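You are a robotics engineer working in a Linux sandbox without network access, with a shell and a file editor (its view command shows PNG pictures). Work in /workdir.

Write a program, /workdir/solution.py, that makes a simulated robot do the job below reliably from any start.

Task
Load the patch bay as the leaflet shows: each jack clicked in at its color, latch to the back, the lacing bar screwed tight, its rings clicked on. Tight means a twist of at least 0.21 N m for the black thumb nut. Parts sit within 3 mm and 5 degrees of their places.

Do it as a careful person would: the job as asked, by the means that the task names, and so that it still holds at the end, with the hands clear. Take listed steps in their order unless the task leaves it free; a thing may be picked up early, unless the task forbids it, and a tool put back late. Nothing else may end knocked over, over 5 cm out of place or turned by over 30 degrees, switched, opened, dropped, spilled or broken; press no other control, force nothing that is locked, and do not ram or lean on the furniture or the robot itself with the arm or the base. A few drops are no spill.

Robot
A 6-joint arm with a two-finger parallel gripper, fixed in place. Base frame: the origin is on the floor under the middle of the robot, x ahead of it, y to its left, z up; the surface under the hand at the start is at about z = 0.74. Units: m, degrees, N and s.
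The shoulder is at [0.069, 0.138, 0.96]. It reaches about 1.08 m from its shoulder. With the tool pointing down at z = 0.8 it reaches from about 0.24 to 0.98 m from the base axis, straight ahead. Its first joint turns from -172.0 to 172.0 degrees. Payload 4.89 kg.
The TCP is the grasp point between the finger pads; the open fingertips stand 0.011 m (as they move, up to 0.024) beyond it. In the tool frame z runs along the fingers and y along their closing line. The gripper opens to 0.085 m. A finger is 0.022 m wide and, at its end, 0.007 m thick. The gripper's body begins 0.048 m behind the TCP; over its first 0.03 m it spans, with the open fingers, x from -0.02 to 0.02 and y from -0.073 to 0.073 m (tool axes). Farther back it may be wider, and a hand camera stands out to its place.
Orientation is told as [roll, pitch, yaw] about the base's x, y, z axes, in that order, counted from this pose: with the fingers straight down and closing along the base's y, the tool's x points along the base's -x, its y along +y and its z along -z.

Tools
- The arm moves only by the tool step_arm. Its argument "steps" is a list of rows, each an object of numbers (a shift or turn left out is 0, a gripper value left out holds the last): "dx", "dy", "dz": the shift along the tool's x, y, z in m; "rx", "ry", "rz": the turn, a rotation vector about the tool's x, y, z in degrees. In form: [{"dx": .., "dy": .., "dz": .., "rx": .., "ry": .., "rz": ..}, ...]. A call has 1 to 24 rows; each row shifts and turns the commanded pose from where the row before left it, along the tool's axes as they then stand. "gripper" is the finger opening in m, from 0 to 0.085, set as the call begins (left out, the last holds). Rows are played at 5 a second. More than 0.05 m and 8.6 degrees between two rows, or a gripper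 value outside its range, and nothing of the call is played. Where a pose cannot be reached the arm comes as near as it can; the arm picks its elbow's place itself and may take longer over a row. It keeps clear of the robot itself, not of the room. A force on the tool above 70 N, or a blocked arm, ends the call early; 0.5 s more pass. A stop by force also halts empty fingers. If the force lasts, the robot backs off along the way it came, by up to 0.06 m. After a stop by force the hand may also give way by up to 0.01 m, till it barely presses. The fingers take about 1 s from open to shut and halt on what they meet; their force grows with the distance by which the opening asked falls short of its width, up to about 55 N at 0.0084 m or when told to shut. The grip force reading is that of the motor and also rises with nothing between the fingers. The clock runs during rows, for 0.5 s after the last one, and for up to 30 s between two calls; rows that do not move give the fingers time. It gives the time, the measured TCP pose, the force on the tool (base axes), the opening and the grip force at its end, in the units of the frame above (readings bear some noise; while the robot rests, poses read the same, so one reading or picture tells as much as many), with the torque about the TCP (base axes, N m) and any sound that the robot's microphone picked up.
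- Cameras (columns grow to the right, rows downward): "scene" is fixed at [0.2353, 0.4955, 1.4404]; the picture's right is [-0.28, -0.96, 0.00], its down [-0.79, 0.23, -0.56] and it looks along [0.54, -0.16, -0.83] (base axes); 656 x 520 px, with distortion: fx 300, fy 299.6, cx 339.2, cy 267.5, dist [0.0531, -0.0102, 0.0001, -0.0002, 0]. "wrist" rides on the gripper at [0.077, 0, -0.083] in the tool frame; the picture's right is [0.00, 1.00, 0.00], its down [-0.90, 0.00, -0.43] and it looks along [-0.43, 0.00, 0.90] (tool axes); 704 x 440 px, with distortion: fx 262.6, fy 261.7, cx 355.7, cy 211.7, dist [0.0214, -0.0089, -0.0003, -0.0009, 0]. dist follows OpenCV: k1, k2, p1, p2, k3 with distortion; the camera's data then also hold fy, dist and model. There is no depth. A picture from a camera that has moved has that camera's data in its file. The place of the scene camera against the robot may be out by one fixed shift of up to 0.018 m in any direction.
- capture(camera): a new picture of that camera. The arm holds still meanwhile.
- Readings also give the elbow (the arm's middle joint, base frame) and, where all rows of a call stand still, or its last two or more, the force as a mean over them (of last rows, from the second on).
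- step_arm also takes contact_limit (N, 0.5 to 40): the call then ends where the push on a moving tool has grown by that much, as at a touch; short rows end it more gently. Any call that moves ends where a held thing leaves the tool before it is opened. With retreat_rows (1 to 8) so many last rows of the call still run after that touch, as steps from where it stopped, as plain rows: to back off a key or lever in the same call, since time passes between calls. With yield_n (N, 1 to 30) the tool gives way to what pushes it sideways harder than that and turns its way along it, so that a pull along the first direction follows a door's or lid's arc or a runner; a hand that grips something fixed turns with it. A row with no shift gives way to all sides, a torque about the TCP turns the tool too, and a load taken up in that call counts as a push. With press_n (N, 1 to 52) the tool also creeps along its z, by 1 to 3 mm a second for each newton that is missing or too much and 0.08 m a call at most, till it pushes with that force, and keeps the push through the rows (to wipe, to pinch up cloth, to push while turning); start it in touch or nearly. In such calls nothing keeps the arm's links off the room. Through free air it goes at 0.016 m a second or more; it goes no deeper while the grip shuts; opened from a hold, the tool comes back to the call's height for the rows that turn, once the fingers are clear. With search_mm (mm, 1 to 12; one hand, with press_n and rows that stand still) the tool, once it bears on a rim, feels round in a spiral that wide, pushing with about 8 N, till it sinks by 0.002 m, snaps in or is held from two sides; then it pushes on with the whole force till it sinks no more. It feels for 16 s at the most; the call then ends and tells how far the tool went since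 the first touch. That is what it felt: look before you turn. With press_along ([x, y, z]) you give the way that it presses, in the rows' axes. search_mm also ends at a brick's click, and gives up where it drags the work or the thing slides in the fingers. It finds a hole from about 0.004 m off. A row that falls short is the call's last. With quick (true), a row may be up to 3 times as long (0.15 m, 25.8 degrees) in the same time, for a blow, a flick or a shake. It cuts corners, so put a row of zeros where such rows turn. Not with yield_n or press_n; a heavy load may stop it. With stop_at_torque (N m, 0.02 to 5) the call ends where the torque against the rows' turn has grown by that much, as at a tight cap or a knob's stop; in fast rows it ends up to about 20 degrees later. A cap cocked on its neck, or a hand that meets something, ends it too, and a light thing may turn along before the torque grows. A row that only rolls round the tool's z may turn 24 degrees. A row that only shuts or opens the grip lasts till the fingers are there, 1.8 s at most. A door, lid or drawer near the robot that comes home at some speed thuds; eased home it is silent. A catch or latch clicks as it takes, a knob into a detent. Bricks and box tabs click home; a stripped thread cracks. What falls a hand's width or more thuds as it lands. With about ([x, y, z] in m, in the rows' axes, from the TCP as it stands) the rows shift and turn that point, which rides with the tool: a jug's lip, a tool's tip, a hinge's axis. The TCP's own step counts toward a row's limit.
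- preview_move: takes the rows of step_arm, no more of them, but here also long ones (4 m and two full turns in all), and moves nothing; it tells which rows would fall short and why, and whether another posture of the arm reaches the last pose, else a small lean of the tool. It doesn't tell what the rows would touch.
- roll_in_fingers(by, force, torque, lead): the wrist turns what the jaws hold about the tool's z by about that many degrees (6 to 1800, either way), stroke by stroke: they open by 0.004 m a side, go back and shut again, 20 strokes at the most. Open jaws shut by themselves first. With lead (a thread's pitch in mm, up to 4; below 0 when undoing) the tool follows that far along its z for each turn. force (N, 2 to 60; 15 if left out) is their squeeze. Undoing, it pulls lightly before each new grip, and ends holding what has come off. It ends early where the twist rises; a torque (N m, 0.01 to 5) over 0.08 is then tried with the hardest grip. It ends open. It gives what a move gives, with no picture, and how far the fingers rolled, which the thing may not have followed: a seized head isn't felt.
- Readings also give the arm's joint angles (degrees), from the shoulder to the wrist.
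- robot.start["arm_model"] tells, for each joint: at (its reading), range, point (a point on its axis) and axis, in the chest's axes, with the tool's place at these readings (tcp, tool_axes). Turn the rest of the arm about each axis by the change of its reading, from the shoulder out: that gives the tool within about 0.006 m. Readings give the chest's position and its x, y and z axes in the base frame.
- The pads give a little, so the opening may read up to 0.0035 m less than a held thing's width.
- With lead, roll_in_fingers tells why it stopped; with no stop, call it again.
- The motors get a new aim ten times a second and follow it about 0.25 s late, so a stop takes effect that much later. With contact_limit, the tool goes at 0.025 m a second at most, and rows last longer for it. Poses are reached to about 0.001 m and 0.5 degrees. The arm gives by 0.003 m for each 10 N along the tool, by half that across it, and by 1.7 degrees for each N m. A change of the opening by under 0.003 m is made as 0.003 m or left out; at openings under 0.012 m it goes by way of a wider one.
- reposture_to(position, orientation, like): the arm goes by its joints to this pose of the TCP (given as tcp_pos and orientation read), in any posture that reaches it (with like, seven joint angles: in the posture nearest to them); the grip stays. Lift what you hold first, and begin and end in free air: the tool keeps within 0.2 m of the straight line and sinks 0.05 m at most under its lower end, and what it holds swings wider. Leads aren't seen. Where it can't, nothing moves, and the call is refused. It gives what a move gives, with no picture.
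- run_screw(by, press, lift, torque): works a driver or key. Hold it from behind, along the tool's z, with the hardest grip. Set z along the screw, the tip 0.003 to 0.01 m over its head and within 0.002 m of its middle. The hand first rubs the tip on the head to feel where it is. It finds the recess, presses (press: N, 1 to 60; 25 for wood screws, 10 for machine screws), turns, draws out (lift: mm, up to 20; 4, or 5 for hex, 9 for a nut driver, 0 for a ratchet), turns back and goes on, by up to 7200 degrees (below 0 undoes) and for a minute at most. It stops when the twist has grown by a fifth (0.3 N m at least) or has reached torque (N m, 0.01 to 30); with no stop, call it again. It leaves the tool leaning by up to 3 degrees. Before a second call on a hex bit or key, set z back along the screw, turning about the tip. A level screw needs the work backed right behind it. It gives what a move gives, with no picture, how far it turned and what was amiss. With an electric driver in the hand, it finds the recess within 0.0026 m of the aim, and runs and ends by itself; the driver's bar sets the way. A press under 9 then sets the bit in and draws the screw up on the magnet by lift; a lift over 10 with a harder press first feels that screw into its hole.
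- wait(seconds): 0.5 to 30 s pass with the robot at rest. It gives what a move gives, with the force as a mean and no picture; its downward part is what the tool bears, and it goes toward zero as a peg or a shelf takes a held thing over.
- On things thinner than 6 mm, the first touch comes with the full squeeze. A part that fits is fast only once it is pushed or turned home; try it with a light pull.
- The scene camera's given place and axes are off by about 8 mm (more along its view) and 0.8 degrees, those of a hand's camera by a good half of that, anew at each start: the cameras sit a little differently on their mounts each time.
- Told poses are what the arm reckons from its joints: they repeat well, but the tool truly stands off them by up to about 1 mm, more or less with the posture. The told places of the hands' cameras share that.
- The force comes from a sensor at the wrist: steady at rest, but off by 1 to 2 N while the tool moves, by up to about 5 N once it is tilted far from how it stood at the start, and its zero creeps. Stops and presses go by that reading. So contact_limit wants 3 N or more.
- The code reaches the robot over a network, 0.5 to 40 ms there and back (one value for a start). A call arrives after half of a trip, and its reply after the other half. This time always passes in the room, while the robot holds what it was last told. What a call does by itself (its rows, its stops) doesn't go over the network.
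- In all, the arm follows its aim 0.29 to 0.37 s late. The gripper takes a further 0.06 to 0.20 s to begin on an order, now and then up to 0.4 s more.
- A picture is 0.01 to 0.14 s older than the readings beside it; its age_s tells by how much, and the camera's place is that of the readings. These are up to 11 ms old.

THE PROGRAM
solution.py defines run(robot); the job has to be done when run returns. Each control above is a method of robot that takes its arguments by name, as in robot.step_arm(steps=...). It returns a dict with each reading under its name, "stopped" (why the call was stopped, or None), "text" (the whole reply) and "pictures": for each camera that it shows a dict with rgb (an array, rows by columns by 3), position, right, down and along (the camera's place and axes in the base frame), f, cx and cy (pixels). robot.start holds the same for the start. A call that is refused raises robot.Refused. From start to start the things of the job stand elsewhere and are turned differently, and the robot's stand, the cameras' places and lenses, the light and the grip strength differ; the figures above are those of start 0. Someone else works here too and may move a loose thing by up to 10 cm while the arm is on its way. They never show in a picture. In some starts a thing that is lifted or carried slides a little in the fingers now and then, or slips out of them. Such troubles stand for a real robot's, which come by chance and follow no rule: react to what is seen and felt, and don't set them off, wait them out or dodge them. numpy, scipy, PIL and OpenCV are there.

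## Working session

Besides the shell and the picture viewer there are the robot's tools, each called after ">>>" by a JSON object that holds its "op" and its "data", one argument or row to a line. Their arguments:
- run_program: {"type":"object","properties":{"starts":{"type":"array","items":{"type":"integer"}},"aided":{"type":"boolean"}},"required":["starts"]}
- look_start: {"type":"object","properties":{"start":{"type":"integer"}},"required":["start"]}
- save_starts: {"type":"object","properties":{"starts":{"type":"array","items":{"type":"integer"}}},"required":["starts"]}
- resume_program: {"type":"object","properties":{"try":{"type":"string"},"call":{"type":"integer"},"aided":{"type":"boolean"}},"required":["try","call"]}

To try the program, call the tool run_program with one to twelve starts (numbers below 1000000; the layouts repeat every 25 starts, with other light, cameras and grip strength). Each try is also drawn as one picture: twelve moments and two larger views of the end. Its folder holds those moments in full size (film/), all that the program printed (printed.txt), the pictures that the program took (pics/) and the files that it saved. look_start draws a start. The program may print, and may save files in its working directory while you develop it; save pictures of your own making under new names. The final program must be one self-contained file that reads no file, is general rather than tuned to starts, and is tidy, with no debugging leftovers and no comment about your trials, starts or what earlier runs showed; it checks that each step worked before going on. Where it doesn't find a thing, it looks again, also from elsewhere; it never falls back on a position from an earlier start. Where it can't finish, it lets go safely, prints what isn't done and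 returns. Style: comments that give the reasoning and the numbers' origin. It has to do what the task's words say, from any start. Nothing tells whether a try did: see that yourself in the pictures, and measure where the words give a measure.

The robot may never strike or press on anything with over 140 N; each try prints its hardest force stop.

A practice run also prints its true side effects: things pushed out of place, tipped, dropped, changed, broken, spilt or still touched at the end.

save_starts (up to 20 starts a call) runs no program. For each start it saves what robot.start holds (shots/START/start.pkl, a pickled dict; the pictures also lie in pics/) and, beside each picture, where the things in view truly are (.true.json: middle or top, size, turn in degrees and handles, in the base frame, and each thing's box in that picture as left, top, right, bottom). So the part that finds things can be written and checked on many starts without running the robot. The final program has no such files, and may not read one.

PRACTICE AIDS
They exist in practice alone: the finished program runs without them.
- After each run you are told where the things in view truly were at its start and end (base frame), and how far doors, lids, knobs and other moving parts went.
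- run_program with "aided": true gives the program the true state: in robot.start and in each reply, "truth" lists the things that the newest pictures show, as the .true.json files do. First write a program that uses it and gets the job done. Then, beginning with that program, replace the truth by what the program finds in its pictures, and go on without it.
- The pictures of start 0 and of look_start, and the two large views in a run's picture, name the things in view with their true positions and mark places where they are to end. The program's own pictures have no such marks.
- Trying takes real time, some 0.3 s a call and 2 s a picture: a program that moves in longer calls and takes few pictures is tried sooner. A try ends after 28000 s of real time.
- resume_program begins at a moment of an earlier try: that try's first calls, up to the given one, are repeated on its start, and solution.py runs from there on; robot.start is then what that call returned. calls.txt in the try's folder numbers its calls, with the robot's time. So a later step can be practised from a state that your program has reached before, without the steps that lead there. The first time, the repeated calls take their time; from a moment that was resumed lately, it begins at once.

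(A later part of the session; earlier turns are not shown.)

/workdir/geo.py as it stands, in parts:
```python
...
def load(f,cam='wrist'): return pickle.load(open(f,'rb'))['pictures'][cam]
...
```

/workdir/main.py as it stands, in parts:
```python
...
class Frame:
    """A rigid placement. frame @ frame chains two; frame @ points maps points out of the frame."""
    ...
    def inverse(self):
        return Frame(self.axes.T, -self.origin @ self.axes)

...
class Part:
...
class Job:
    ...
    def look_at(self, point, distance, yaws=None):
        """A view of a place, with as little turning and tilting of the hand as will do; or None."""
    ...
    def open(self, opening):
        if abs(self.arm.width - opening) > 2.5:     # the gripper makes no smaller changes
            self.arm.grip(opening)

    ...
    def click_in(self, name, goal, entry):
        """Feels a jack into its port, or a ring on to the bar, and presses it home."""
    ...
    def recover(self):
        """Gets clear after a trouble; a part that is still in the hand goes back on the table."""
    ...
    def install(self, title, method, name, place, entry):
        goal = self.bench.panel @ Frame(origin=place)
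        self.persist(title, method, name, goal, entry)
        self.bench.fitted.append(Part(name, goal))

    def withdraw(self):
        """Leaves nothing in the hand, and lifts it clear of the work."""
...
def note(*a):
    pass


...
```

>>> {"op": "run_program", "data": {
  "starts": [27,40,42,43,44,50,51]
}}

```text
start 27: the program ran to its end; ended at 1437 s after 646 calls; force stops 0; side effects: none; picture: runs/036_start27/film.png
truly, at the start (base frame, m): lacing bar middle [0.309, 0.764, 0.748], turned 139.0 degrees; bar spacer middle [0.137, 0.972, 0.761], turned -158.0 degrees; bar spacer middle [0.388, 0.449, 0.761], turned -171.0 degrees; blue network jack middle [0.126, 0.488, 0.748], turned -138.0 degrees; blue network jack middle [-0.005, 0.77, 0.748], turned 166.0 degrees; yellow network jack middle [-0.064, 0.694, 0.748], turned -120.0 degrees; blue network jack middle [0.155, 0.586, 0.748], turned 57.0 degrees; cream coax coupler middle [0.302, 0.338, 0.748], turned 89.0 degrees; red network jack middle [0.333, 0.404, 0.757], turned -46.0 degrees; green network jack middle [0.227, 0.466, 0.748], turned -50.0 degrees; blue network jack middle [-0.087, 0.745, 0.757], turned -57.0 degrees; yellow network jack middle [0.108, 0.627, 0.748], turned 14.0 degrees; cream coax coupler middle [0.095, 0.522, 0.748], turned -151.0 degrees; red network jack middle [0.376, 0.394, 0.748], turned -141.0 degrees; green network jack middle [0.174, 0.434, 0.748], turned 114.0 degrees; black thumb nut middle [-0.068, 0.802, 0.749], turned -58.0 degrees
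truly, at the end (base frame, m): lacing bar middle [0.256, 0.681, 0.822], turned 135.0 degrees; blue network jack middle [0.271, 0.644, 0.788], turned -45.0 degrees; blue network jack middle [0.169, 0.746, 0.788], turned -45.0 degrees; yellow network jack middle [0.288, 0.627, 0.788], turned -44.0 degrees; blue network jack middle [0.152, 0.763, 0.788], turned -45.0 degrees; cream coax coupler middle [0.305, 0.61, 0.79], turned -45.0 degrees; red network jack middle [0.237, 0.678, 0.788], turned -45.0 degrees; green network jack middle [0.254, 0.661, 0.788], turned -45.0 degrees; blue network jack middle [0.203, 0.712, 0.788], turned -45.0 degrees; yellow network jack middle [0.186, 0.729, 0.788], turned -45.0 degrees; cream coax coupler middle [0.22, 0.695, 0.79], turned -45.0 degrees; red network jack middle [0.322, 0.593, 0.788], turned -45.0 degrees; green network jack middle [0.338, 0.576, 0.788], turned -45.0 degrees; black thumb nut middle [0.375, 0.561, 0.835], turned 61.0 degrees; black thumb nut middle [0.137, 0.799, 0.835], turned 100.0 degrees; cable ring middle [0.327, 0.61, 0.84], turned 135.0 degrees
[149] yellow jack in port 3: the move ended early (stopped in row 15: the held thing left the to
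[218] cream jack in port 5: the move ended early (stopped in row 14: the held thing left the too
[252] cream jack in port 10: the move ended early (stopped in row 21: the held thing left the to
done 646 1518 330 MB

start 40: the program ran to its end; ended at 1435 s after 645 calls; force stops 0; side effects: none; picture: runs/036_start40/film.png
truly, at the start (base frame, m): lacing bar middle [0.88, 0.353, 0.748], turned -89.0 degrees; bar spacer middle [0.939, 0.417, 0.761], turned -106.0 degrees; bar spacer middle [0.965, 0.14, 0.761], turned -45.0 degrees; blue network jack middle [0.697, 0.207, 0.748], turned -61.0 degrees; blue network jack middle [0.639, 0.687, 0.748], turned 152.0 degrees; yellow network jack middle [0.668, 0.424, 0.748], turned 171.0 degrees; blue network jack middle [0.607, 0.448, 0.748], turned -152.0 degrees; cream coax coupler middle [0.676, 0.322, 0.748], turned 174.0 degrees; red network jack middle [0.582, 0.091, 0.748], turned 89.0 degrees; green network jack middle [0.641, 0.375, 0.748], turned 20.0 degrees; blue network jack middle [0.677, 0.598, 0.748], turned -177.0 degrees; yellow network jack middle [0.716, 0.503, 0.748], turned -153.0 degrees; cream coax coupler middle [0.633, 0.494, 0.748], turned -2.0 degrees; red network jack middle [0.64, -0.008, 0.748], turned 70.0 degrees; green network jack middle [0.657, 0.122, 0.748], turned -88.0 degrees; black thumb nut middle [0.923, 0.477, 0.749], turned -171.0 degrees
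truly, at the end (base frame, m): lacing bar middle [0.813, 0.35, 0.822], turned -90.0 degrees; bar spacer middle [0.812, 0.182, 0.793], turned -104.0 degrees; blue network jack middle [0.797, 0.482, 0.788], turned -91.0 degrees; blue network jack middle [0.797, 0.314, 0.788], turned -90.0 degrees; yellow network jack middle [0.797, 0.434, 0.788], turned -90.0 degrees; blue network jack middle [0.797, 0.41, 0.788], turned -91.0 degrees; cream coax coupler middle [0.797, 0.386, 0.79], turned -90.0 degrees; red network jack middle [0.797, 0.362, 0.788], turned -90.0 degrees; green network jack middle [0.797, 0.218, 0.788], turned -90.0 degrees; blue network jack middle [0.797, 0.458, 0.788], turned -91.0 degrees; yellow network jack middle [0.797, 0.29, 0.788], turned -90.0 degrees; cream coax coupler middle [0.797, 0.266, 0.79], turned -90.0 degrees; red network jack middle [0.797, 0.242, 0.788], turned -91.0 degrees; green network jack middle [0.797, 0.338, 0.788], turned -90.0 degrees; black thumb nut middle [0.812, 0.518, 0.835], turned 133.0 degrees; black thumb nut middle [0.812, 0.182, 0.835], turned 97.0 degrees
[347] green jack in port 7: the grip is 0.0 mm wide, not 22.7; trying again
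done 645 1520 302 MB

start 42: the program ran to its end; ended at 1551 s after 691 calls; force stops 0; side effects: none; picture: runs/036_start42/film.png
truly, at the start (base frame, m): lacing bar middle [0.759, 0.381, 0.748], turned -89.0 degrees; bar spacer middle [0.437, 0.461, 0.761], turned -119.0 degrees; bar spacer middle [0.619, -0.036, 0.761], turned 115.0 degrees; blue network jack middle [0.431, 0.269, 0.748], turned 172.0 degrees; blue network jack middle [0.51, 0.623, 0.748], turned 114.0 degrees; yellow network jack middle [0.52, 0.572, 0.748], turned -8.0 degrees; blue network jack middle [0.548, 0.372, 0.748], turned -153.0 degrees; cream coax coupler middle [0.777, 0.141, 0.748], turned -2.0 degrees; red network jack middle [0.429, 0.132, 0.748], turned -72.0 degrees; green network jack middle [0.513, 0.195, 0.748], turned 38.0 degrees; blue network jack middle [0.431, 0.709, 0.748], turned -54.0 degrees; yellow network jack middle [0.46, 0.394, 0.748], turned -104.0 degrees; cream coax coupler middle [0.449, 0.332, 0.748], turned -94.0 degrees; red network jack middle [0.475, 0.05, 0.748], turned -45.0 degrees; green network jack middle [0.549, 0.112, 0.748], turned -125.0 degrees; black thumb nut middle [0.58, 0.618, 0.749], turned 45.0 degrees
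truly, at the end (base frame, m): lacing bar middle [0.662, 0.35, 0.822], turned -90.0 degrees; bar spacer middle [0.663, 0.182, 0.793], turned 82.0 degrees; bar spacer middle [0.662, 0.519, 0.793], turned 112.0 degrees; blue network jack middle [0.647, 0.314, 0.788], turned -90.0 degrees; blue network jack middle [0.647, 0.41, 0.788], turned -89.0 degrees; yellow network jack middle [0.647, 0.29, 0.788], turned -90.0 degrees; blue network jack middle [0.647, 0.482, 0.788], turned -90.0 degrees; cream coax coupler middle [0.647, 0.386, 0.79], turned -90.0 degrees; red network jack middle [0.647, 0.362, 0.788], turned -90.0 degrees; green network jack middle [0.647, 0.338, 0.788], turned -89.0 degrees; blue network jack middle [0.647, 0.458, 0.788], turned -90.0 degrees; yellow network jack middle [0.647, 0.434, 0.788], turned -90.0 degrees; cream coax coupler middle [0.647, 0.266, 0.79], turned -90.0 degrees; red network jack middle [0.647, 0.242, 0.788], turned -89.0 degrees; green network jack middle [0.647, 0.218, 0.788], turned -90.0 degrees; black thumb nut middle [0.662, 0.182, 0.835], turned 170.0 degrees
[52] blue jack in port 1: the grip is 0.0 mm wide, not 22.7; trying again
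[430] spacer 2 of 2: the move ended early (stopped in row 9: the held thing left the tool; the c
[451] spacer 2 of 2: the move ended early (stopped in row 3: the held thing left the tool; the c
done 691 1639 330 MB

start 43: the program ran to its end; ended at 1296 s after 585 calls; force stops 0; side effects: none; picture: runs/036_start43/film.png
truly, at the start (base frame, m): lacing bar middle [0.639, 0.448, 0.748], turned -47.0 degrees; bar spacer middle [0.277, 0.328, 0.761], turned -129.0 degrees; bar spacer middle [0.587, 0.033, 0.761], turned -103.0 degrees; blue network jack middle [0.649, 0.115, 0.748], turned 66.0 degrees; blue network jack middle [0.447, 0.549, 0.748], turned -91.0 degrees; yellow network jack middle [0.307, 0.268, 0.748], turned 175.0 degrees; blue network jack middle [0.485, 0.193, 0.748], turned -45.0 degrees; cream coax coupler middle [0.507, 0.242, 0.748], turned 124.0 degrees; red network jack middle [0.739, -0.007, 0.748], turned -99.0 degrees; green network jack middle [0.679, 0.037, 0.748], turned -35.0 degrees; blue network jack middle [0.264, 0.395, 0.748], turned -13.0 degrees; yellow network jack middle [0.42, 0.231, 0.748], turned 39.0 degrees; cream coax coupler middle [0.286, 0.656, 0.748], turned -173.0 degrees; red network jack middle [0.625, -0.009, 0.748], turned 83.0 degrees; green network jack middle [0.587, 0.105, 0.748], turned -43.0 degrees; black thumb nut middle [0.354, 0.359, 0.749], turned 61.0 degrees
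truly, at the end (base frame, m): lacing bar middle [0.611, 0.327, 0.822], turned -45.0 degrees; bar spacer middle [0.491, 0.445, 0.793], turned -123.0 degrees; blue network jack middle [0.624, 0.291, 0.788], turned -45.0 degrees; blue network jack middle [0.522, 0.392, 0.788], turned -46.0 degrees; yellow network jack middle [0.641, 0.274, 0.788], turned -44.0 degrees; blue network jack middle [0.505, 0.409, 0.788], turned -45.0 degrees; cream coax coupler middle [0.573, 0.341, 0.79], turned -45.0 degrees; red network jack middle [0.675, 0.24, 0.788], turned -45.0 degrees; green network jack middle [0.692, 0.223, 0.788], turned -45.0 degrees; blue network jack middle [0.556, 0.358, 0.788], turned -45.0 degrees; yellow network jack middle [0.539, 0.375, 0.788], turned -45.0 degrees; cream coax coupler middle [0.658, 0.257, 0.79], turned -45.0 degrees; red network jack middle [0.59, 0.324, 0.788], turned -45.0 degrees; green network jack middle [0.607, 0.307, 0.788], turned -45.0 degrees; black thumb nut middle [0.728, 0.208, 0.835], turned 161.0 degrees; black thumb nut middle [0.491, 0.446, 0.835], turned -170.0 degrees
[555] ring 3 of 3: the move ended early (stopped in row 5: the held thing left the tool; the com
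done 585 1420 329 MB

start 44: the program ran to its end; ended at 1340 s after 611 calls; force stops 0; side effects: none; picture: runs/036_start44/film.png
truly, at the start (base frame, m): lacing bar middle [0.766, 0.242, 0.748], turned -102.0 degrees; bar spacer middle [0.491, 0.305, 0.761], turned -126.0 degrees; bar spacer middle [0.657, 0.006, 0.761], turned 121.0 degrees; blue network jack middle [0.524, 0.078, 0.748], turned -102.0 degrees; blue network jack middle [0.525, 0.581, 0.748], turned -81.0 degrees; yellow network jack middle [0.461, 0.408, 0.748], turned 136.0 degrees; blue network jack middle [0.572, 0.372, 0.748], turned 62.0 degrees; cream coax coupler middle [0.614, -0.086, 0.748], turned -132.0 degrees; red network jack middle [0.478, 0.13, 0.748], turned 92.0 degrees; green network jack middle [0.543, 0.256, 0.748], turned -35.0 degrees; blue network jack middle [0.61, 0.695, 0.748], turned 125.0 degrees; yellow network jack middle [0.473, 0.517, 0.748], turned 85.0 degrees; cream coax coupler middle [0.553, 0.309, 0.748], turned 159.0 degrees; red network jack middle [0.511, 0.007, 0.748], turned -128.0 degrees; green network jack middle [0.534, 0.181, 0.748], turned 87.0 degrees; black thumb nut middle [0.842, 0.529, 0.749], turned -81.0 degrees
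truly, at the end (base frame, m): lacing bar middle [0.663, 0.3, 0.822], turned -90.0 degrees; bar spacer middle [0.662, 0.131, 0.793], turned -125.0 degrees; blue network jack middle [0.647, 0.264, 0.788], turned -89.0 degrees; blue network jack middle [0.647, 0.408, 0.788], turned -89.0 degrees; yellow network jack middle [0.647, 0.384, 0.788], turned -90.0 degrees; blue network jack middle [0.647, 0.432, 0.788], turned -90.0 degrees; cream coax coupler middle [0.647, 0.216, 0.79], turned -90.0 degrees; red network jack middle [0.647, 0.312, 0.788], turned -90.0 degrees; green network jack middle [0.647, 0.168, 0.788], turned -90.0 degrees; blue network jack middle [0.647, 0.36, 0.788], turned -90.0 degrees; yellow network jack middle [0.647, 0.24, 0.788], turned -90.0 degrees; cream coax coupler middle [0.647, 0.336, 0.79], turned -90.0 degrees; red network jack middle [0.647, 0.192, 0.788], turned -90.0 degrees; green network jack middle [0.647, 0.288, 0.788], turned -90.0 degrees; black thumb nut middle [0.662, 0.468, 0.835], turned -50.0 degrees; black thumb nut middle [0.662, 0.132, 0.835], turned -117.0 degrees
[250] red jack in port 6: the move ended early (stopped in row 10: the held thing left the tool;
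done 611 1461 325 MB

start 50: the program ran to its end; ended at 1382 s after 595 calls; force stops 0; side effects: none; picture: runs/036_start50/film.png
truly, at the start (base frame, m): lacing bar middle [0.747, 0.482, 0.748], turned -83.0 degrees; bar spacer middle [0.465, 0.464, 0.761], turned -88.0 degrees; bar spacer middle [0.68, -0.062, 0.761], turned -142.0 degrees; blue network jack middle [0.474, 0.229, 0.748], turned -103.0 degrees; blue network jack middle [0.546, 0.727, 0.748], turned 66.0 degrees; yellow network jack middle [0.452, 0.622, 0.748], turned 46.0 degrees; blue network jack middle [0.544, 0.449, 0.748], turned 119.0 degrees; cream coax coupler middle [0.465, 0.41, 0.748], turned -43.0 degrees; red network jack middle [0.421, 0.205, 0.748], turned -114.0 degrees; green network jack middle [0.523, 0.337, 0.748], turned -105.0 degrees; blue network jack middle [0.38, 0.665, 0.748], turned -179.0 degrees; yellow network jack middle [0.55, 0.562, 0.748], turned -134.0 degrees; cream coax coupler middle [0.468, 0.685, 0.748], turned 59.0 degrees; red network jack middle [0.456, 0.123, 0.748], turned 114.0 degrees; green network jack middle [0.53, 0.194, 0.748], turned -106.0 degrees; black thumb nut middle [0.655, 0.72, 0.749], turned -120.0 degrees
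truly, at the end (base frame, m): lacing bar middle [0.663, 0.4, 0.822], turned -90.0 degrees; bar spacer middle [0.663, 0.232, 0.793], turned -142.0 degrees; blue network jack middle [0.647, 0.46, 0.788], turned -90.0 degrees; blue network jack middle [0.647, 0.508, 0.788], turned -90.0 degrees; yellow network jack middle [0.647, 0.34, 0.788], turned -90.0 degrees; blue network jack middle [0.647, 0.532, 0.788], turned -90.0 degrees; cream coax coupler middle [0.647, 0.436, 0.79], turned -90.0 degrees; red network jack middle [0.647, 0.412, 0.788], turned -90.0 degrees; green network jack middle [0.647, 0.388, 0.788], turned -90.0 degrees; blue network jack middle [0.647, 0.364, 0.788], turned -90.0 degrees; yellow network jack middle [0.647, 0.484, 0.788], turned -90.0 degrees; cream coax coupler middle [0.647, 0.316, 0.79], turned -90.0 degrees; red network jack middle [0.647, 0.292, 0.788], turned -90.0 degrees; green network jack middle [0.647, 0.268, 0.788], turned -90.0 degrees; black thumb nut middle [0.662, 0.568, 0.835], turned 147.0 degrees; black thumb nut middle [0.662, 0.232, 0.835], turned 127.0 degrees
done 595 1474 329 MB

start 51: the program ran to its end; ended at 1441 s after 670 calls; force stops 0; side effects: none; picture: runs/036_start51/film.png
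truly, at the start (base frame, m): lacing bar middle [0.716, 0.426, 0.748], turned -52.0 degrees; bar spacer middle [0.529, 0.621, 0.761], turned -165.0 degrees; bar spacer middle [0.634, 0.11, 0.761], turned -120.0 degrees; blue network jack middle [0.613, 0.185, 0.748], turned -169.0 degrees; blue network jack middle [0.399, 0.47, 0.748], turned -173.0 degrees; yellow network jack middle [0.435, 0.305, 0.748], turned -44.0 degrees; blue network jack middle [0.478, 0.381, 0.748], turned 161.0 degrees; cream coax coupler middle [0.663, 0.012, 0.748], turned -81.0 degrees; red network jack middle [0.626, 0.052, 0.748], turned 31.0 degrees; green network jack middle [0.558, 0.223, 0.748], turned -177.0 degrees; blue network jack middle [0.362, 0.37, 0.748], turned 72.0 degrees; yellow network jack middle [0.479, 0.501, 0.748], turned -108.0 degrees; cream coax coupler middle [0.449, 0.572, 0.748], turned -149.0 degrees; red network jack middle [0.855, -0.033, 0.748], turned 147.0 degrees; green network jack middle [0.695, 0.106, 0.748], turned -12.0 degrees; black thumb nut middle [0.482, 0.188, 0.749], turned -139.0 degrees
truly, at the end (base frame, m): lacing bar middle [0.68, 0.327, 0.822], turned -45.0 degrees; bar spacer middle [0.561, 0.445, 0.793], turned -133.0 degrees; blue network jack middle [0.576, 0.409, 0.788], turned -45.0 degrees; blue network jack middle [0.627, 0.358, 0.788], turned -45.0 degrees; yellow network jack middle [0.61, 0.375, 0.788], turned -44.0 degrees; blue network jack middle [0.593, 0.392, 0.788], turned -45.0 degrees; cream coax coupler middle [0.644, 0.341, 0.79], turned -45.0 degrees; red network jack middle [0.661, 0.324, 0.788], turned -45.0 degrees; green network jack middle [0.763, 0.223, 0.788], turned -45.0 degrees; blue network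 jack middle [0.695, 0.291, 0.788], turned -45.0 degrees; yellow network jack middle [0.712, 0.274, 0.788], turned -45.0 degrees; cream coax coupler middle [0.729, 0.257, 0.79], turned -45.0 degrees; red network jack middle [0.746, 0.24, 0.788], turned -45.0 degrees; green network jack middle [0.678, 0.308, 0.788], turned -45.0 degrees; black thumb nut middle [0.561, 0.446, 0.835], turned -100.0 degrees; black thumb nut middle [0.799, 0.208, 0.835], turned -17.0 degrees
[171] blue jack in port 8: the move ended early (stopped in row 6: the held thing left the tool;
[206] yellow jack in port 3: the move ended early (stopped in row 11: the held thing left the to
done 670 1564 329 MB
```

View /workdir/runs/036_start27/film.png

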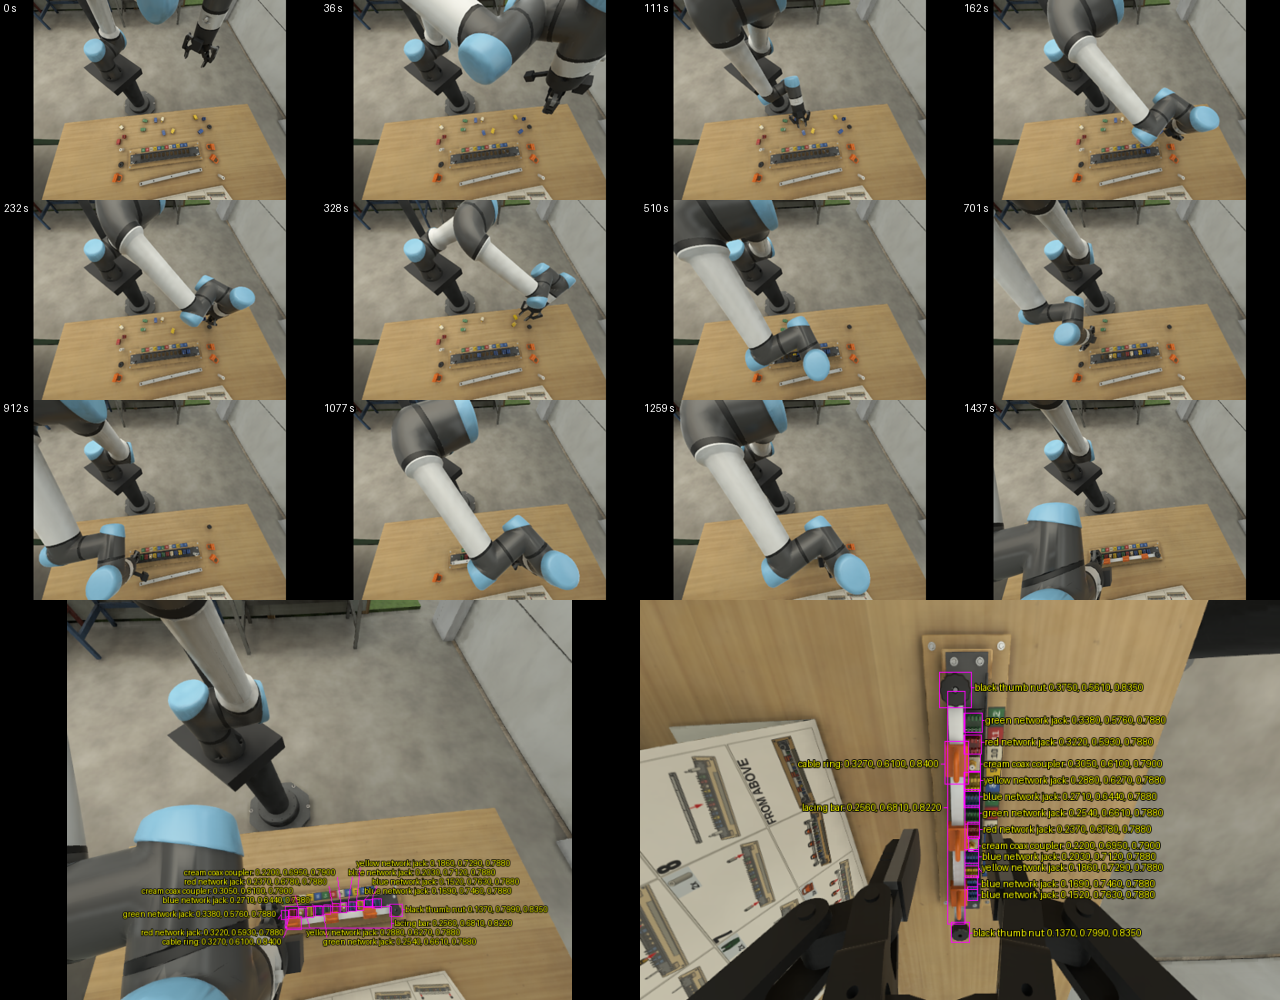

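```bash
cd /workdir && python lg.py 036 500; ls runs/036_start27/film
```

```text
## 036_start27 steps 20 [641] press 38 True 1.0
   [142]STEP 4 yellow [148]ye.stand 22.8 !!DROP [154]S0 [160]ye.stand 22.8 [169]ye.fit 22.8
   [200]STEP 6 cream [206]cr.stand 22.8 [215]cr.fit 22.8 !!DROP [223]S0 [228]cr.stand 22.8 [237]cr.fit 22.8
   [245]STEP 7 cream [251]cr.shift 37.7 !!DROP [257]S0 [263]cr.shift 36.7 [273]cr.stand 16.7 [284]cr.fit 22.8
## 036_start40 steps 20 [640] press 38 True 1.2
   [339]STEP 10 green [345]gr.stand 0.0 !!the grip is 0.0 mm wide, not 22.7 [357]gr.stand 22.8 [366]gr.fit 22.8
## 036_start42 steps 20 [686] press 38 True 0.9
   [44]STEP 0 blue [50]bl.shift 0.0 !!the grip is 0.0 mm wide, not 22.7 [63]bl.shift 32.9 [73]bl.stand 22.8 [83]bl.fit 22.8
   [422]STEP 13 spacer [428]sp.fit 14.4 !!DROP [435]S0 [441]sp.stand 13.9 [450]sp.fit 13.9 !!DROP [456]S0 [464]sp.shift 13.7 [473]sp.stand 13.7 [482]sp.fit 14.9
## 036_start43 steps 20 [580] search True 4.9 [102.   49.6 114. ]
   [548]STEP 19 ring [554]ri.stand 33.9 !!DROP [560]S0 [566]ri.stand 33.9 [576]ri.fit 24.0
## 036_start44 steps 20 [606] press 38 True 1.1
   [243]STEP 8 red [249]re.stand 23.1 !!DROP [255]S0 [261]re.shift 32.7 [271]re.stand 22.8 [281]re.fit 22.8
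## 036_start50 steps 20 [590] press 38 True 1.3
## 036_start51 steps 20 [665] press 38 True 1.2
   [143]STEP 3 blue [149]bl.shift 32.8 [159]bl.stand 22.9 [168]bl.fit 22.9 !!DROP [176]S0 [181]bl.stand 22.9 [190]bl.fit 22.9
   [199]STEP 4 yellow [205]ye.stand 22.9 !!DROP [211]S0 [216]ye.shift 17.1 [225]ye.stand 16.8 [235]ye.fit 23.2
00_0s.png
01_36s.png
02_111s.png
03_162s.png
04_232s.png
05_328s.png
06_510s.png
07_701s.png
08_912s.png
09_1077s.png
10_1259s.png
11_1437s.png
```

```bash
cd /workdir && python - <<'E'
import cv2
a=cv2.imread('runs/036_start43/film.png')[600:,640:]
cv2.imwrite('v/a.png',cv2.resize(a,None,fx=1.8,fy=1.8,interpolation=cv2.INTER_CUBIC))
E
tail -14 runs/036_start43/log.txt | cut -c1-250
```

```text
   #575 step_arm 10 {'contact_limit': 8} t=1275.0 [0.2717, 0.5503, 0.7743] [0.1, 0.0, 120.9] F=[0.1, 2.5, 0.5] w=0.0363  
   #576 step_arm 1 {'gripper': 0.0} t=1276.5 [0.2718, 0.5503, 0.7744] [0.1, 0.0, 120.4] F=[-0.4, 2.1, 0.9] w=0.024  
[576] pick ring fit [272.  550.1 774.4 120.7   0.    0. ] 36 width 24.0 [ 0.3 -0.  -0.1]
   #577 step_arm 3 {} t=1277.8 [0.272, 0.5502, 0.8145] [0.1, 0.0, 120.4] F=[-1.1, 1.7, -0.1] w=0.024  
   #578 step_arm 24 {} t=1283.6 [0.6812, 0.2578, 0.8741] [0.1, -0.1, 135.2] F=[-0.1, 1.7, 0.1] w=0.0237  
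   #579 step_arm 12 {'contact_limit': 4} t=1285.6 [0.6802, 0.2576, 0.8629] [0.1, -0.1, 135.2] F=[0.2, 2.2, -0.6] w=0.0237 stopped in row 7: the force on the tool changed by as much as was asked; the commanded pose now lies on the row's line, as far a
[579] touch 12.6 [ 99.4  50.4 121.7]
   #580 step_arm 3 {'press_n': 25, 'search_mm': 3} t=1289.1 [0.6814, 0.2552, 0.8552] [-0.1, -0.3, 135.1] F=[1.2, 0.2, 0.7] w=0.0237 stopped in row 3: it sank and bears again, or is held from two sides; the commanded pose is now the measured one snap
[580] search True 4.9 [102.   49.6 114. ]
   #581 step_arm 5 {'press_n': 2} t=1290.8 [0.6814, 0.2552, 0.8552] [-0.1, -0.3, 135.1] F=[0.8, 1.4, 0.2] w=0.0237  
   #582 step_arm 1 {'gripper': 0.030699999999999998} t=1291.8 [0.6824, 0.2556, 0.8546] [-0.1, -0.3, 135.1] F=[0.8, 1.9, 0.5] w=0.0303  
   #583 step_arm 3 {} t=1293.1 [0.6818, 0.2555, 0.8995] [-0.1, -0.3, 135.1] F=[0.1, 1.8, -0.3] w=0.0303  
   #584 step_arm 1 {'gripper': 0.035} t=1294.2 [0.6818, 0.2555, 0.8995] [-0.1, -0.3, 135.1] F=[0.1, 2.1, -0.2] w=0.0357  
   #585 step_arm 5 {} t=1295.9 [0.6814, 0.2556, 0.991] [0.1, 0.1, 135.1] F=[0.1, 1.8, -0.1] w=0.0357  
```

View /workdir/v/a.png

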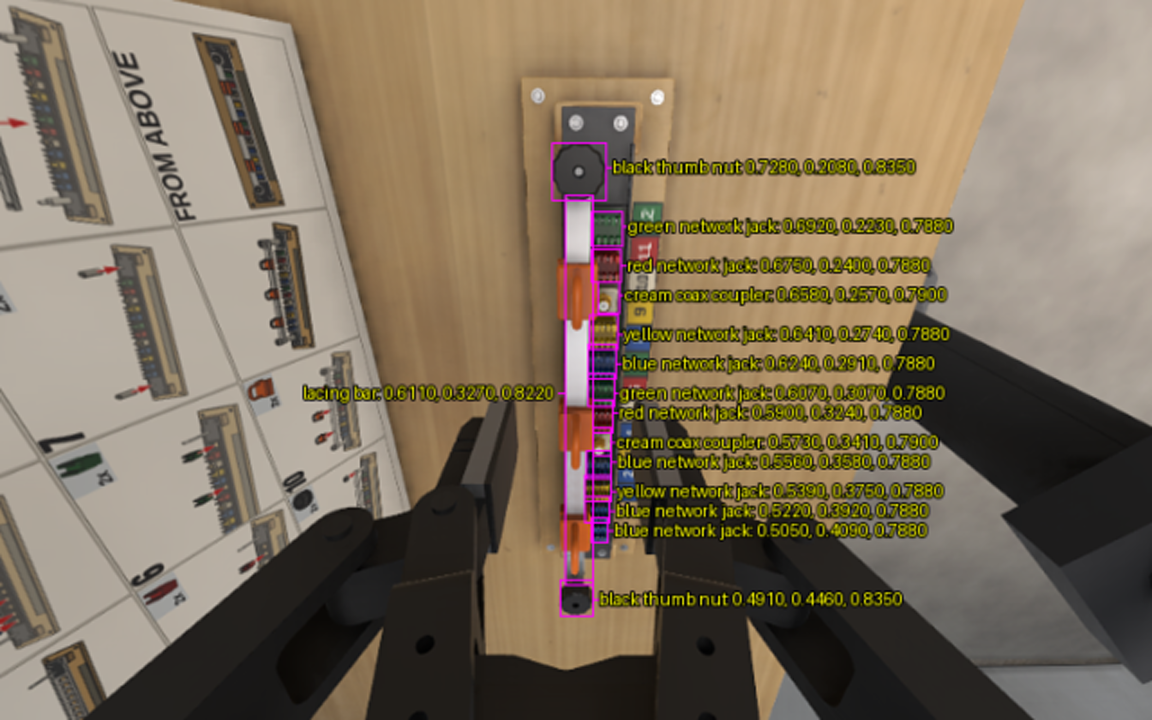

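```bash
cd /workdir && python - <<'E'
import json,glob
for f in glob.glob('shots/0/**/*.true.json',recursive=True): print(f,len(json.load(open(f))['things']))
E
cat x_tip.py | head -20; cat > x_ring.py <<'E'
steps=list(job.steps())
for s in steps[12:15]: job.install(*s)
P=job.bench.panel
for s,dx in zip(steps[17:20],CFG['dx']):
    try:
        job.attempt=0
        job.click_in(s[2],P@Frame(origin=np.add(s[3],(dx,0,0))),s[4]); job.bench.fitted.append(Part('ring',P@Frame(origin=s[3])))
    except Trouble as e:
        note('fail',e); job.recover()
    v=job.look_at(P@s[3],140,P.yaw+np.array([90,-90]))
    for t in r.last.get('truth',[]) if isinstance(r.last.get('truth'),list) else r.last['truth']['things']:
        if 'ring' in t['name']: print(dx,(P.inverse()@(1000*np.array(t.get('centre') or t.get('middle')))).round(1))
job.withdraw()
E
echo '{"exp":"x_ring.py","per":{"0":{"dx":[2.5,4,6]},"2":{"dx":[-3,-5,-8]}}}' > cfg.json
```

```text
shots/0/pics/000_wrist.true.json 16
shots/0/pics/000_scene.true.json 16
b=job.bench; goal=b.panel@Frame(origin=(0,STUD_Y,BAR_SEAT)); a=job.arm; P=b.panel
for d in CFG['d']:
  try:
    pose=job.fetch('bar',goal); note('fetched',r.n)
    job.travel(shifted(pose,P.axes@d))
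    a.grip(a.width+10); a.grip(0); note('forced drop',d)
  except Trouble as e: note('!!',e)
  job.recover()
job.fetch('bar',goal); note('fetched',r.n)
job.withdraw()
```

>>> {"op": "run_program", "data": {
  "starts": [0,2],
  "aided": true
}}

```text
start 0: the program ran to its end; ended at 423 s after 182 calls; force stops 0; side effects: none; picture: runs/037_start0/film.png
truly, at the start (base frame, m): lacing bar middle [0.747, 0.482, 0.748], turned -83.0 degrees; bar spacer middle [0.465, 0.464, 0.761], turned -88.0 degrees; bar spacer middle [0.68, -0.062, 0.761], turned -142.0 degrees; blue network jack middle [0.474, 0.229, 0.748], turned -103.0 degrees; blue network jack middle [0.546, 0.727, 0.748], turned 66.0 degrees; yellow network jack middle [0.452, 0.622, 0.748], turned 46.0 degrees; blue network jack middle [0.544, 0.449, 0.748], turned 119.0 degrees; cream coax coupler middle [0.465, 0.41, 0.748], turned -43.0 degrees; red network jack middle [0.421, 0.205, 0.748], turned -114.0 degrees; green network jack middle [0.523, 0.337, 0.748], turned -105.0 degrees; blue network jack middle [0.38, 0.665, 0.748], turned -179.0 degrees; yellow network jack middle [0.55, 0.562, 0.748], turned -134.0 degrees; cream coax coupler middle [0.468, 0.685, 0.748], turned 59.0 degrees; red network jack middle [0.456, 0.123, 0.748], turned 114.0 degrees; green network jack middle [0.53, 0.194, 0.748], turned -106.0 degrees; black thumb nut middle [0.655, 0.72, 0.749], turned -120.0 degrees
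truly, at the end (base frame, m): lacing bar middle [0.663, 0.401, 0.822], turned -90.0 degrees; bar spacer middle [0.663, 0.568, 0.793], turned -88.0 degrees; bar spacer middle [0.663, 0.232, 0.793], turned -143.0 degrees; blue network jack middle [0.474, 0.229, 0.748], turned -103.0 degrees; blue network jack middle [0.546, 0.727, 0.748], turned 66.0 degrees; yellow network jack middle [0.452, 0.622, 0.748], turned 46.0 degrees; blue network jack middle [0.544, 0.449, 0.748], turned 119.0 degrees; cream coax coupler middle [0.465, 0.41, 0.748], turned -43.0 degrees; red network jack middle [0.421, 0.205, 0.748], turned -114.0 degrees; green network jack middle [0.523, 0.337, 0.748], turned -105.0 degrees; blue network jack middle [0.38, 0.665, 0.748], turned -179.0 degrees; yellow network jack middle [0.55, 0.562, 0.748], turned -134.0 degrees; cream coax coupler middle [0.468, 0.685, 0.748], turned 59.0 degrees; red network jack middle [0.456, 0.123, 0.748], turned 114.0 degrees; green network jack middle [0.53, 0.194, 0.748], turned -106.0 degrees; black thumb nut middle [0.655, 0.72, 0.749], turned -120.0 degrees

start 2: the program ran to its end; ended at 509 s after 226 calls; force stops 0; side effects: none; picture: runs/037_start2/film.png
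truly, at the start (base frame, m): lacing bar middle [0.309, 0.764, 0.748], turned 139.0 degrees; bar spacer middle [0.137, 0.972, 0.761], turned -158.0 degrees; bar spacer middle [0.388, 0.449, 0.761], turned -171.0 degrees; blue network jack middle [0.126, 0.488, 0.748], turned -138.0 degrees; blue network jack middle [-0.005, 0.77, 0.748], turned 166.0 degrees; yellow network jack middle [-0.065, 0.694, 0.748], turned -120.0 degrees; blue network jack middle [0.155, 0.586, 0.748], turned 57.0 degrees; cream coax coupler middle [0.302, 0.338, 0.748], turned 89.0 degrees; red network jack middle [0.333, 0.404, 0.757], turned -46.0 degrees; green network jack middle [0.227, 0.466, 0.748], turned -50.0 degrees; blue network jack middle [-0.087, 0.745, 0.757], turned -57.0 degrees; yellow network jack middle [0.108, 0.627, 0.748], turned 14.0 degrees; cream coax coupler middle [0.095, 0.522, 0.748], turned -151.0 degrees; red network jack middle [0.376, 0.395, 0.748], turned -141.0 degrees; green network jack middle [0.174, 0.434, 0.748], turned 114.0 degrees; black thumb nut middle [-0.068, 0.802, 0.749], turned -58.0 degrees
truly, at the end (base frame, m): lacing bar middle [0.257, 0.68, 0.822], turned 135.0 degrees; bar spacer middle [0.375, 0.562, 0.793], turned 158.0 degrees; bar spacer middle [0.137, 0.8, 0.793], turned -155.0 degrees; blue network jack middle [0.126, 0.488, 0.748], turned -138.0 degrees; blue network jack middle [-0.005, 0.77, 0.748], turned 166.0 degrees; yellow network jack middle [-0.065, 0.694, 0.748], turned -120.0 degrees; blue network jack middle [0.155, 0.586, 0.748], turned 57.0 degrees; cream coax coupler middle [0.302, 0.338, 0.748], turned 89.0 degrees; red network jack middle [0.333, 0.404, 0.757], turned -46.0 degrees; green network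 jack middle [0.227, 0.466, 0.748], turned -50.0 degrees; blue network jack middle [-0.087, 0.745, 0.757], turned -57.0 degrees; yellow network jack middle [0.108, 0.627, 0.748], turned 14.0 degrees; cream coax coupler middle [0.095, 0.522, 0.748], turned -151.0 degrees; red network jack middle [0.376, 0.395, 0.748], turned -141.0 degrees; green network jack middle [0.174, 0.434, 0.748], turned 114.0 degrees; black thumb nut middle [-0.068, 0.802, 0.749], turned -58.0 degrees
```

```bash
cd /workdir && for s in 0 2; do grep -v "^   #" runs/037_start$s/log.txt | grep -A60 "pick ring" | cut -c1-110; done
```

```text
[83] pick ring shift [663.2 658.6 762.5 -55.    0.    0. ] 56 width 43.7 [ 0.2 -0.   0.2]
[85] put [531.4 640.4 762.5 -76.3   0.    0. ] 0.6
[93] pick ring stand [527.5 639.5 765.8  13.3 -37.    0. ] 46 width 33.9 [-0.1  0.  -0.5]
[95] put [465.2 516.2 765.4 -16.9  52.9   0. ] -0.8
[103] pick ring fit [450.4 519.9 772.6  73.2   0.    0. ] 36 width 24.2 [-0.1  0.   0. ]
[106] touch 2.2 [-98.   50.3 111.4]
[107] search False 2.5 [-101.1   50.1  111.7]
[108] press 38 True 0.7
[119] pick ring shift [525.7 815.1 764.6  46.5 -15.    0. ] 56 width 0.0 [-0.  -0.  -0.6]
[121] fail the grip is 0.0 mm wide, not 44.0
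[130] pick ring stand [ 698.   104.1  765.  -102.9   45.     0. ] 46 width 33.9 [ 0.  -0.  -0.3]
[133] put [678.2 100.8 767.7  -0.9 -45.    0. ] -0.5
[141] pick ring fit [692.5 101.7 772.6 -91.2   0.    0. ] 36 width 23.8 [ 0.3  0.  -0.3]
[144] touch 8.6 [106.3  50.7 117.5]
[145] search False 5.4 [107.9  48.8 114.3]
[146] press 38 False 4.5
[147] press 50 False 3.4
[151] touch 4.0 [106.1  50.3 112.9]
[152] search False 3.4 [105.3  51.8 112.3]
[153] press 38 False 3.4
[154] press 50 False 3.4
[158] touch 8.5 [106.3  50.3 117.4]
[159] search False 3.3 [107.4  48.9 112.2]
[160] press 38 False 3.6
[161] press 50 False 3.5
[165] touch 3.7 [106.5  50.2 112.6]
[166] search False 3.5 [106.   52.2 112.4]
[167] press 38 False 3.4
[168] press 50 False 3.4
[170] fail the part did not click in
[176] put [ 751.4  320.3  772.4 -135.1    0.5    0. ] 0.1
[96] pick ring stand [492.9 543.1 765.7 117.   45.    0. ] 46 width 34.1 [-0.1 -0.  -0. ]
[98] put [513.6 549.  768.4 131.5 -45.    0. ] -0.1
[106] pick ring fit [504.4 559.2 773.3  41.1   0.    0. ] 36 width 23.7 [ 0.2  0.  -0.3]
[110] touch 8.7 [-102.6   50.6  117.6]
[111] search False 2.4 [-101.7   50.3  111.3]
[112] press 38 True 1.3
[124] pick ring shift [ 41.1 861.9 763.2 217.2   0.    0. ] 56 width 43.6 [ 0.8 -0.   0.4]
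[126] put [ 52.3 701.4 763.2 230.6   0.    0. ] 0.7
[134] pick ring stand [ 55.1 699.1 766.5 141.1 -37.    0. ] 46 width 34.1 [-0.4 -0.   0.1]
[136] put [ 41.2 710.5 766.  140.6  53.    0. ] 0.6
[144] pick ring fit [ 53.2 700.  773.3  50.3   0.    0. ] 36 width 23.7 [ 0.3  0.  -0.6]
[147] touch 5.2 [ -4.8  50.5 113.8]
[148] search True 1.2 [ -2.1  50.5 109.8]
[162] pick ring shift [ 83.9 912.3 763.2 173.7   0.    0. ] 56 width 43.9 [-0.1  0.   0.1]
[165] put [ 66.5 715.5 763.2  19.5   0.    0. ] 0.4
[173] pick ring stand [ 70.1 709.5 765.7 -69.3  45.    0. ] 46 width 34.1 [-0.3  0.   0. ]
[176] put [ 43.8 691.  768.4  50.6 -44.9   0. ] 0.1
[184] pick ring fit [ 54.6 702.  773.3 140.8   0.    0. ] 36 width 23.7 [ 0.1 -0.  -0.1]
[187] touch 9.2 [ 92.5  49.5 118.3]
[188] search False 5.7 [ 92.9  48.6 114.8]
[189] press 38 False 5.1
[190] press 50 False 3.0
[194] touch 3.0 [ 91.8  50.  112.1]
[195] search False 2.7 [ 89.7  47.9 111.8]
[196] press 38 False 2.5
[197] press 50 False 2.4
[201] touch 2.7 [ 92.   49.5 111.8]
[202] search False 2.2 [ 86.3  51.5 111.3]
[203] press 38 False 2.2
[204] press 50 False 2.1
[208] touch 2.9 [ 91.8  50.  112. ]
[209] search False 2.3 [ 90.6  48.7 111.4]
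[210] press 38 False 2.2
[211] press 50 False 1.8
[215] fail the part did not click in
[221] put [377.5 715.  773.2 146.    0.1   0. ] -0.1
```

```bash
cd /workdir && echo '{}' > cfg.json; cat > t29.py <<'E'
import glob,re,collections,sys
C=collections.Counter(); D=collections.Counter(); runs=0
for f in sorted(glob.glob('runs/0*/log.txt')):
    if f[5:8] not in ('025','026','036') and f[5:8]<'038': continue
    L=open(f).read()
    if 'forced' in L: continue
    runs+=1; last=None
    for l in L.split('\n'):
        w=l.split()
        if len(w)>3 and w[1]=='pick': last=('jack' if w[2] in('blue','red','green','yellow','cream') else w[2],w[3]); C[last]+=1
        if '!!' in l and 'left the tool' in l: D[last]+=1
print(runs); 
for k in sorted(C): print(k,C[k],D[k])
E
python t29.py; python lg.py 030 900; python lg.py 029 600
```

```text
21
('bar', 'fit') 18 0
('jack', 'fit') 253 10
('jack', 'shift') 87 5
('jack', 'stand') 256 5
('nut', 'fit') 36 0
('nut', 'shift') 9 0
('nut', 'stand') 16 0
('ring', 'fit') 55 1
('ring', 'shift') 52 1
('ring', 'stand') 54 1
('spacer', 'fit') 38 2
('spacer', 'shift') 24 1
('spacer', 'stand') 2 0
## 030_start0 steps 0 main.Trouble: there is no room to take the part
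## 029_start0 steps 0 [100] pick bar shift [615.4 107.7 767.8 -29.5   0.    0. ] 2
## 029_start3 steps 0 [99] pick bar shift [ 729.9 -107.6  769.6    9.4    0.     0Traceback (most recent call last):
  File "/workdir/lg.py", line 19, in <module>
    t=l.split(': ',1)[1].replace('; trying again','')
      ~~~~~~~~~~~~~~~^^^
IndexError: list index out of range
```

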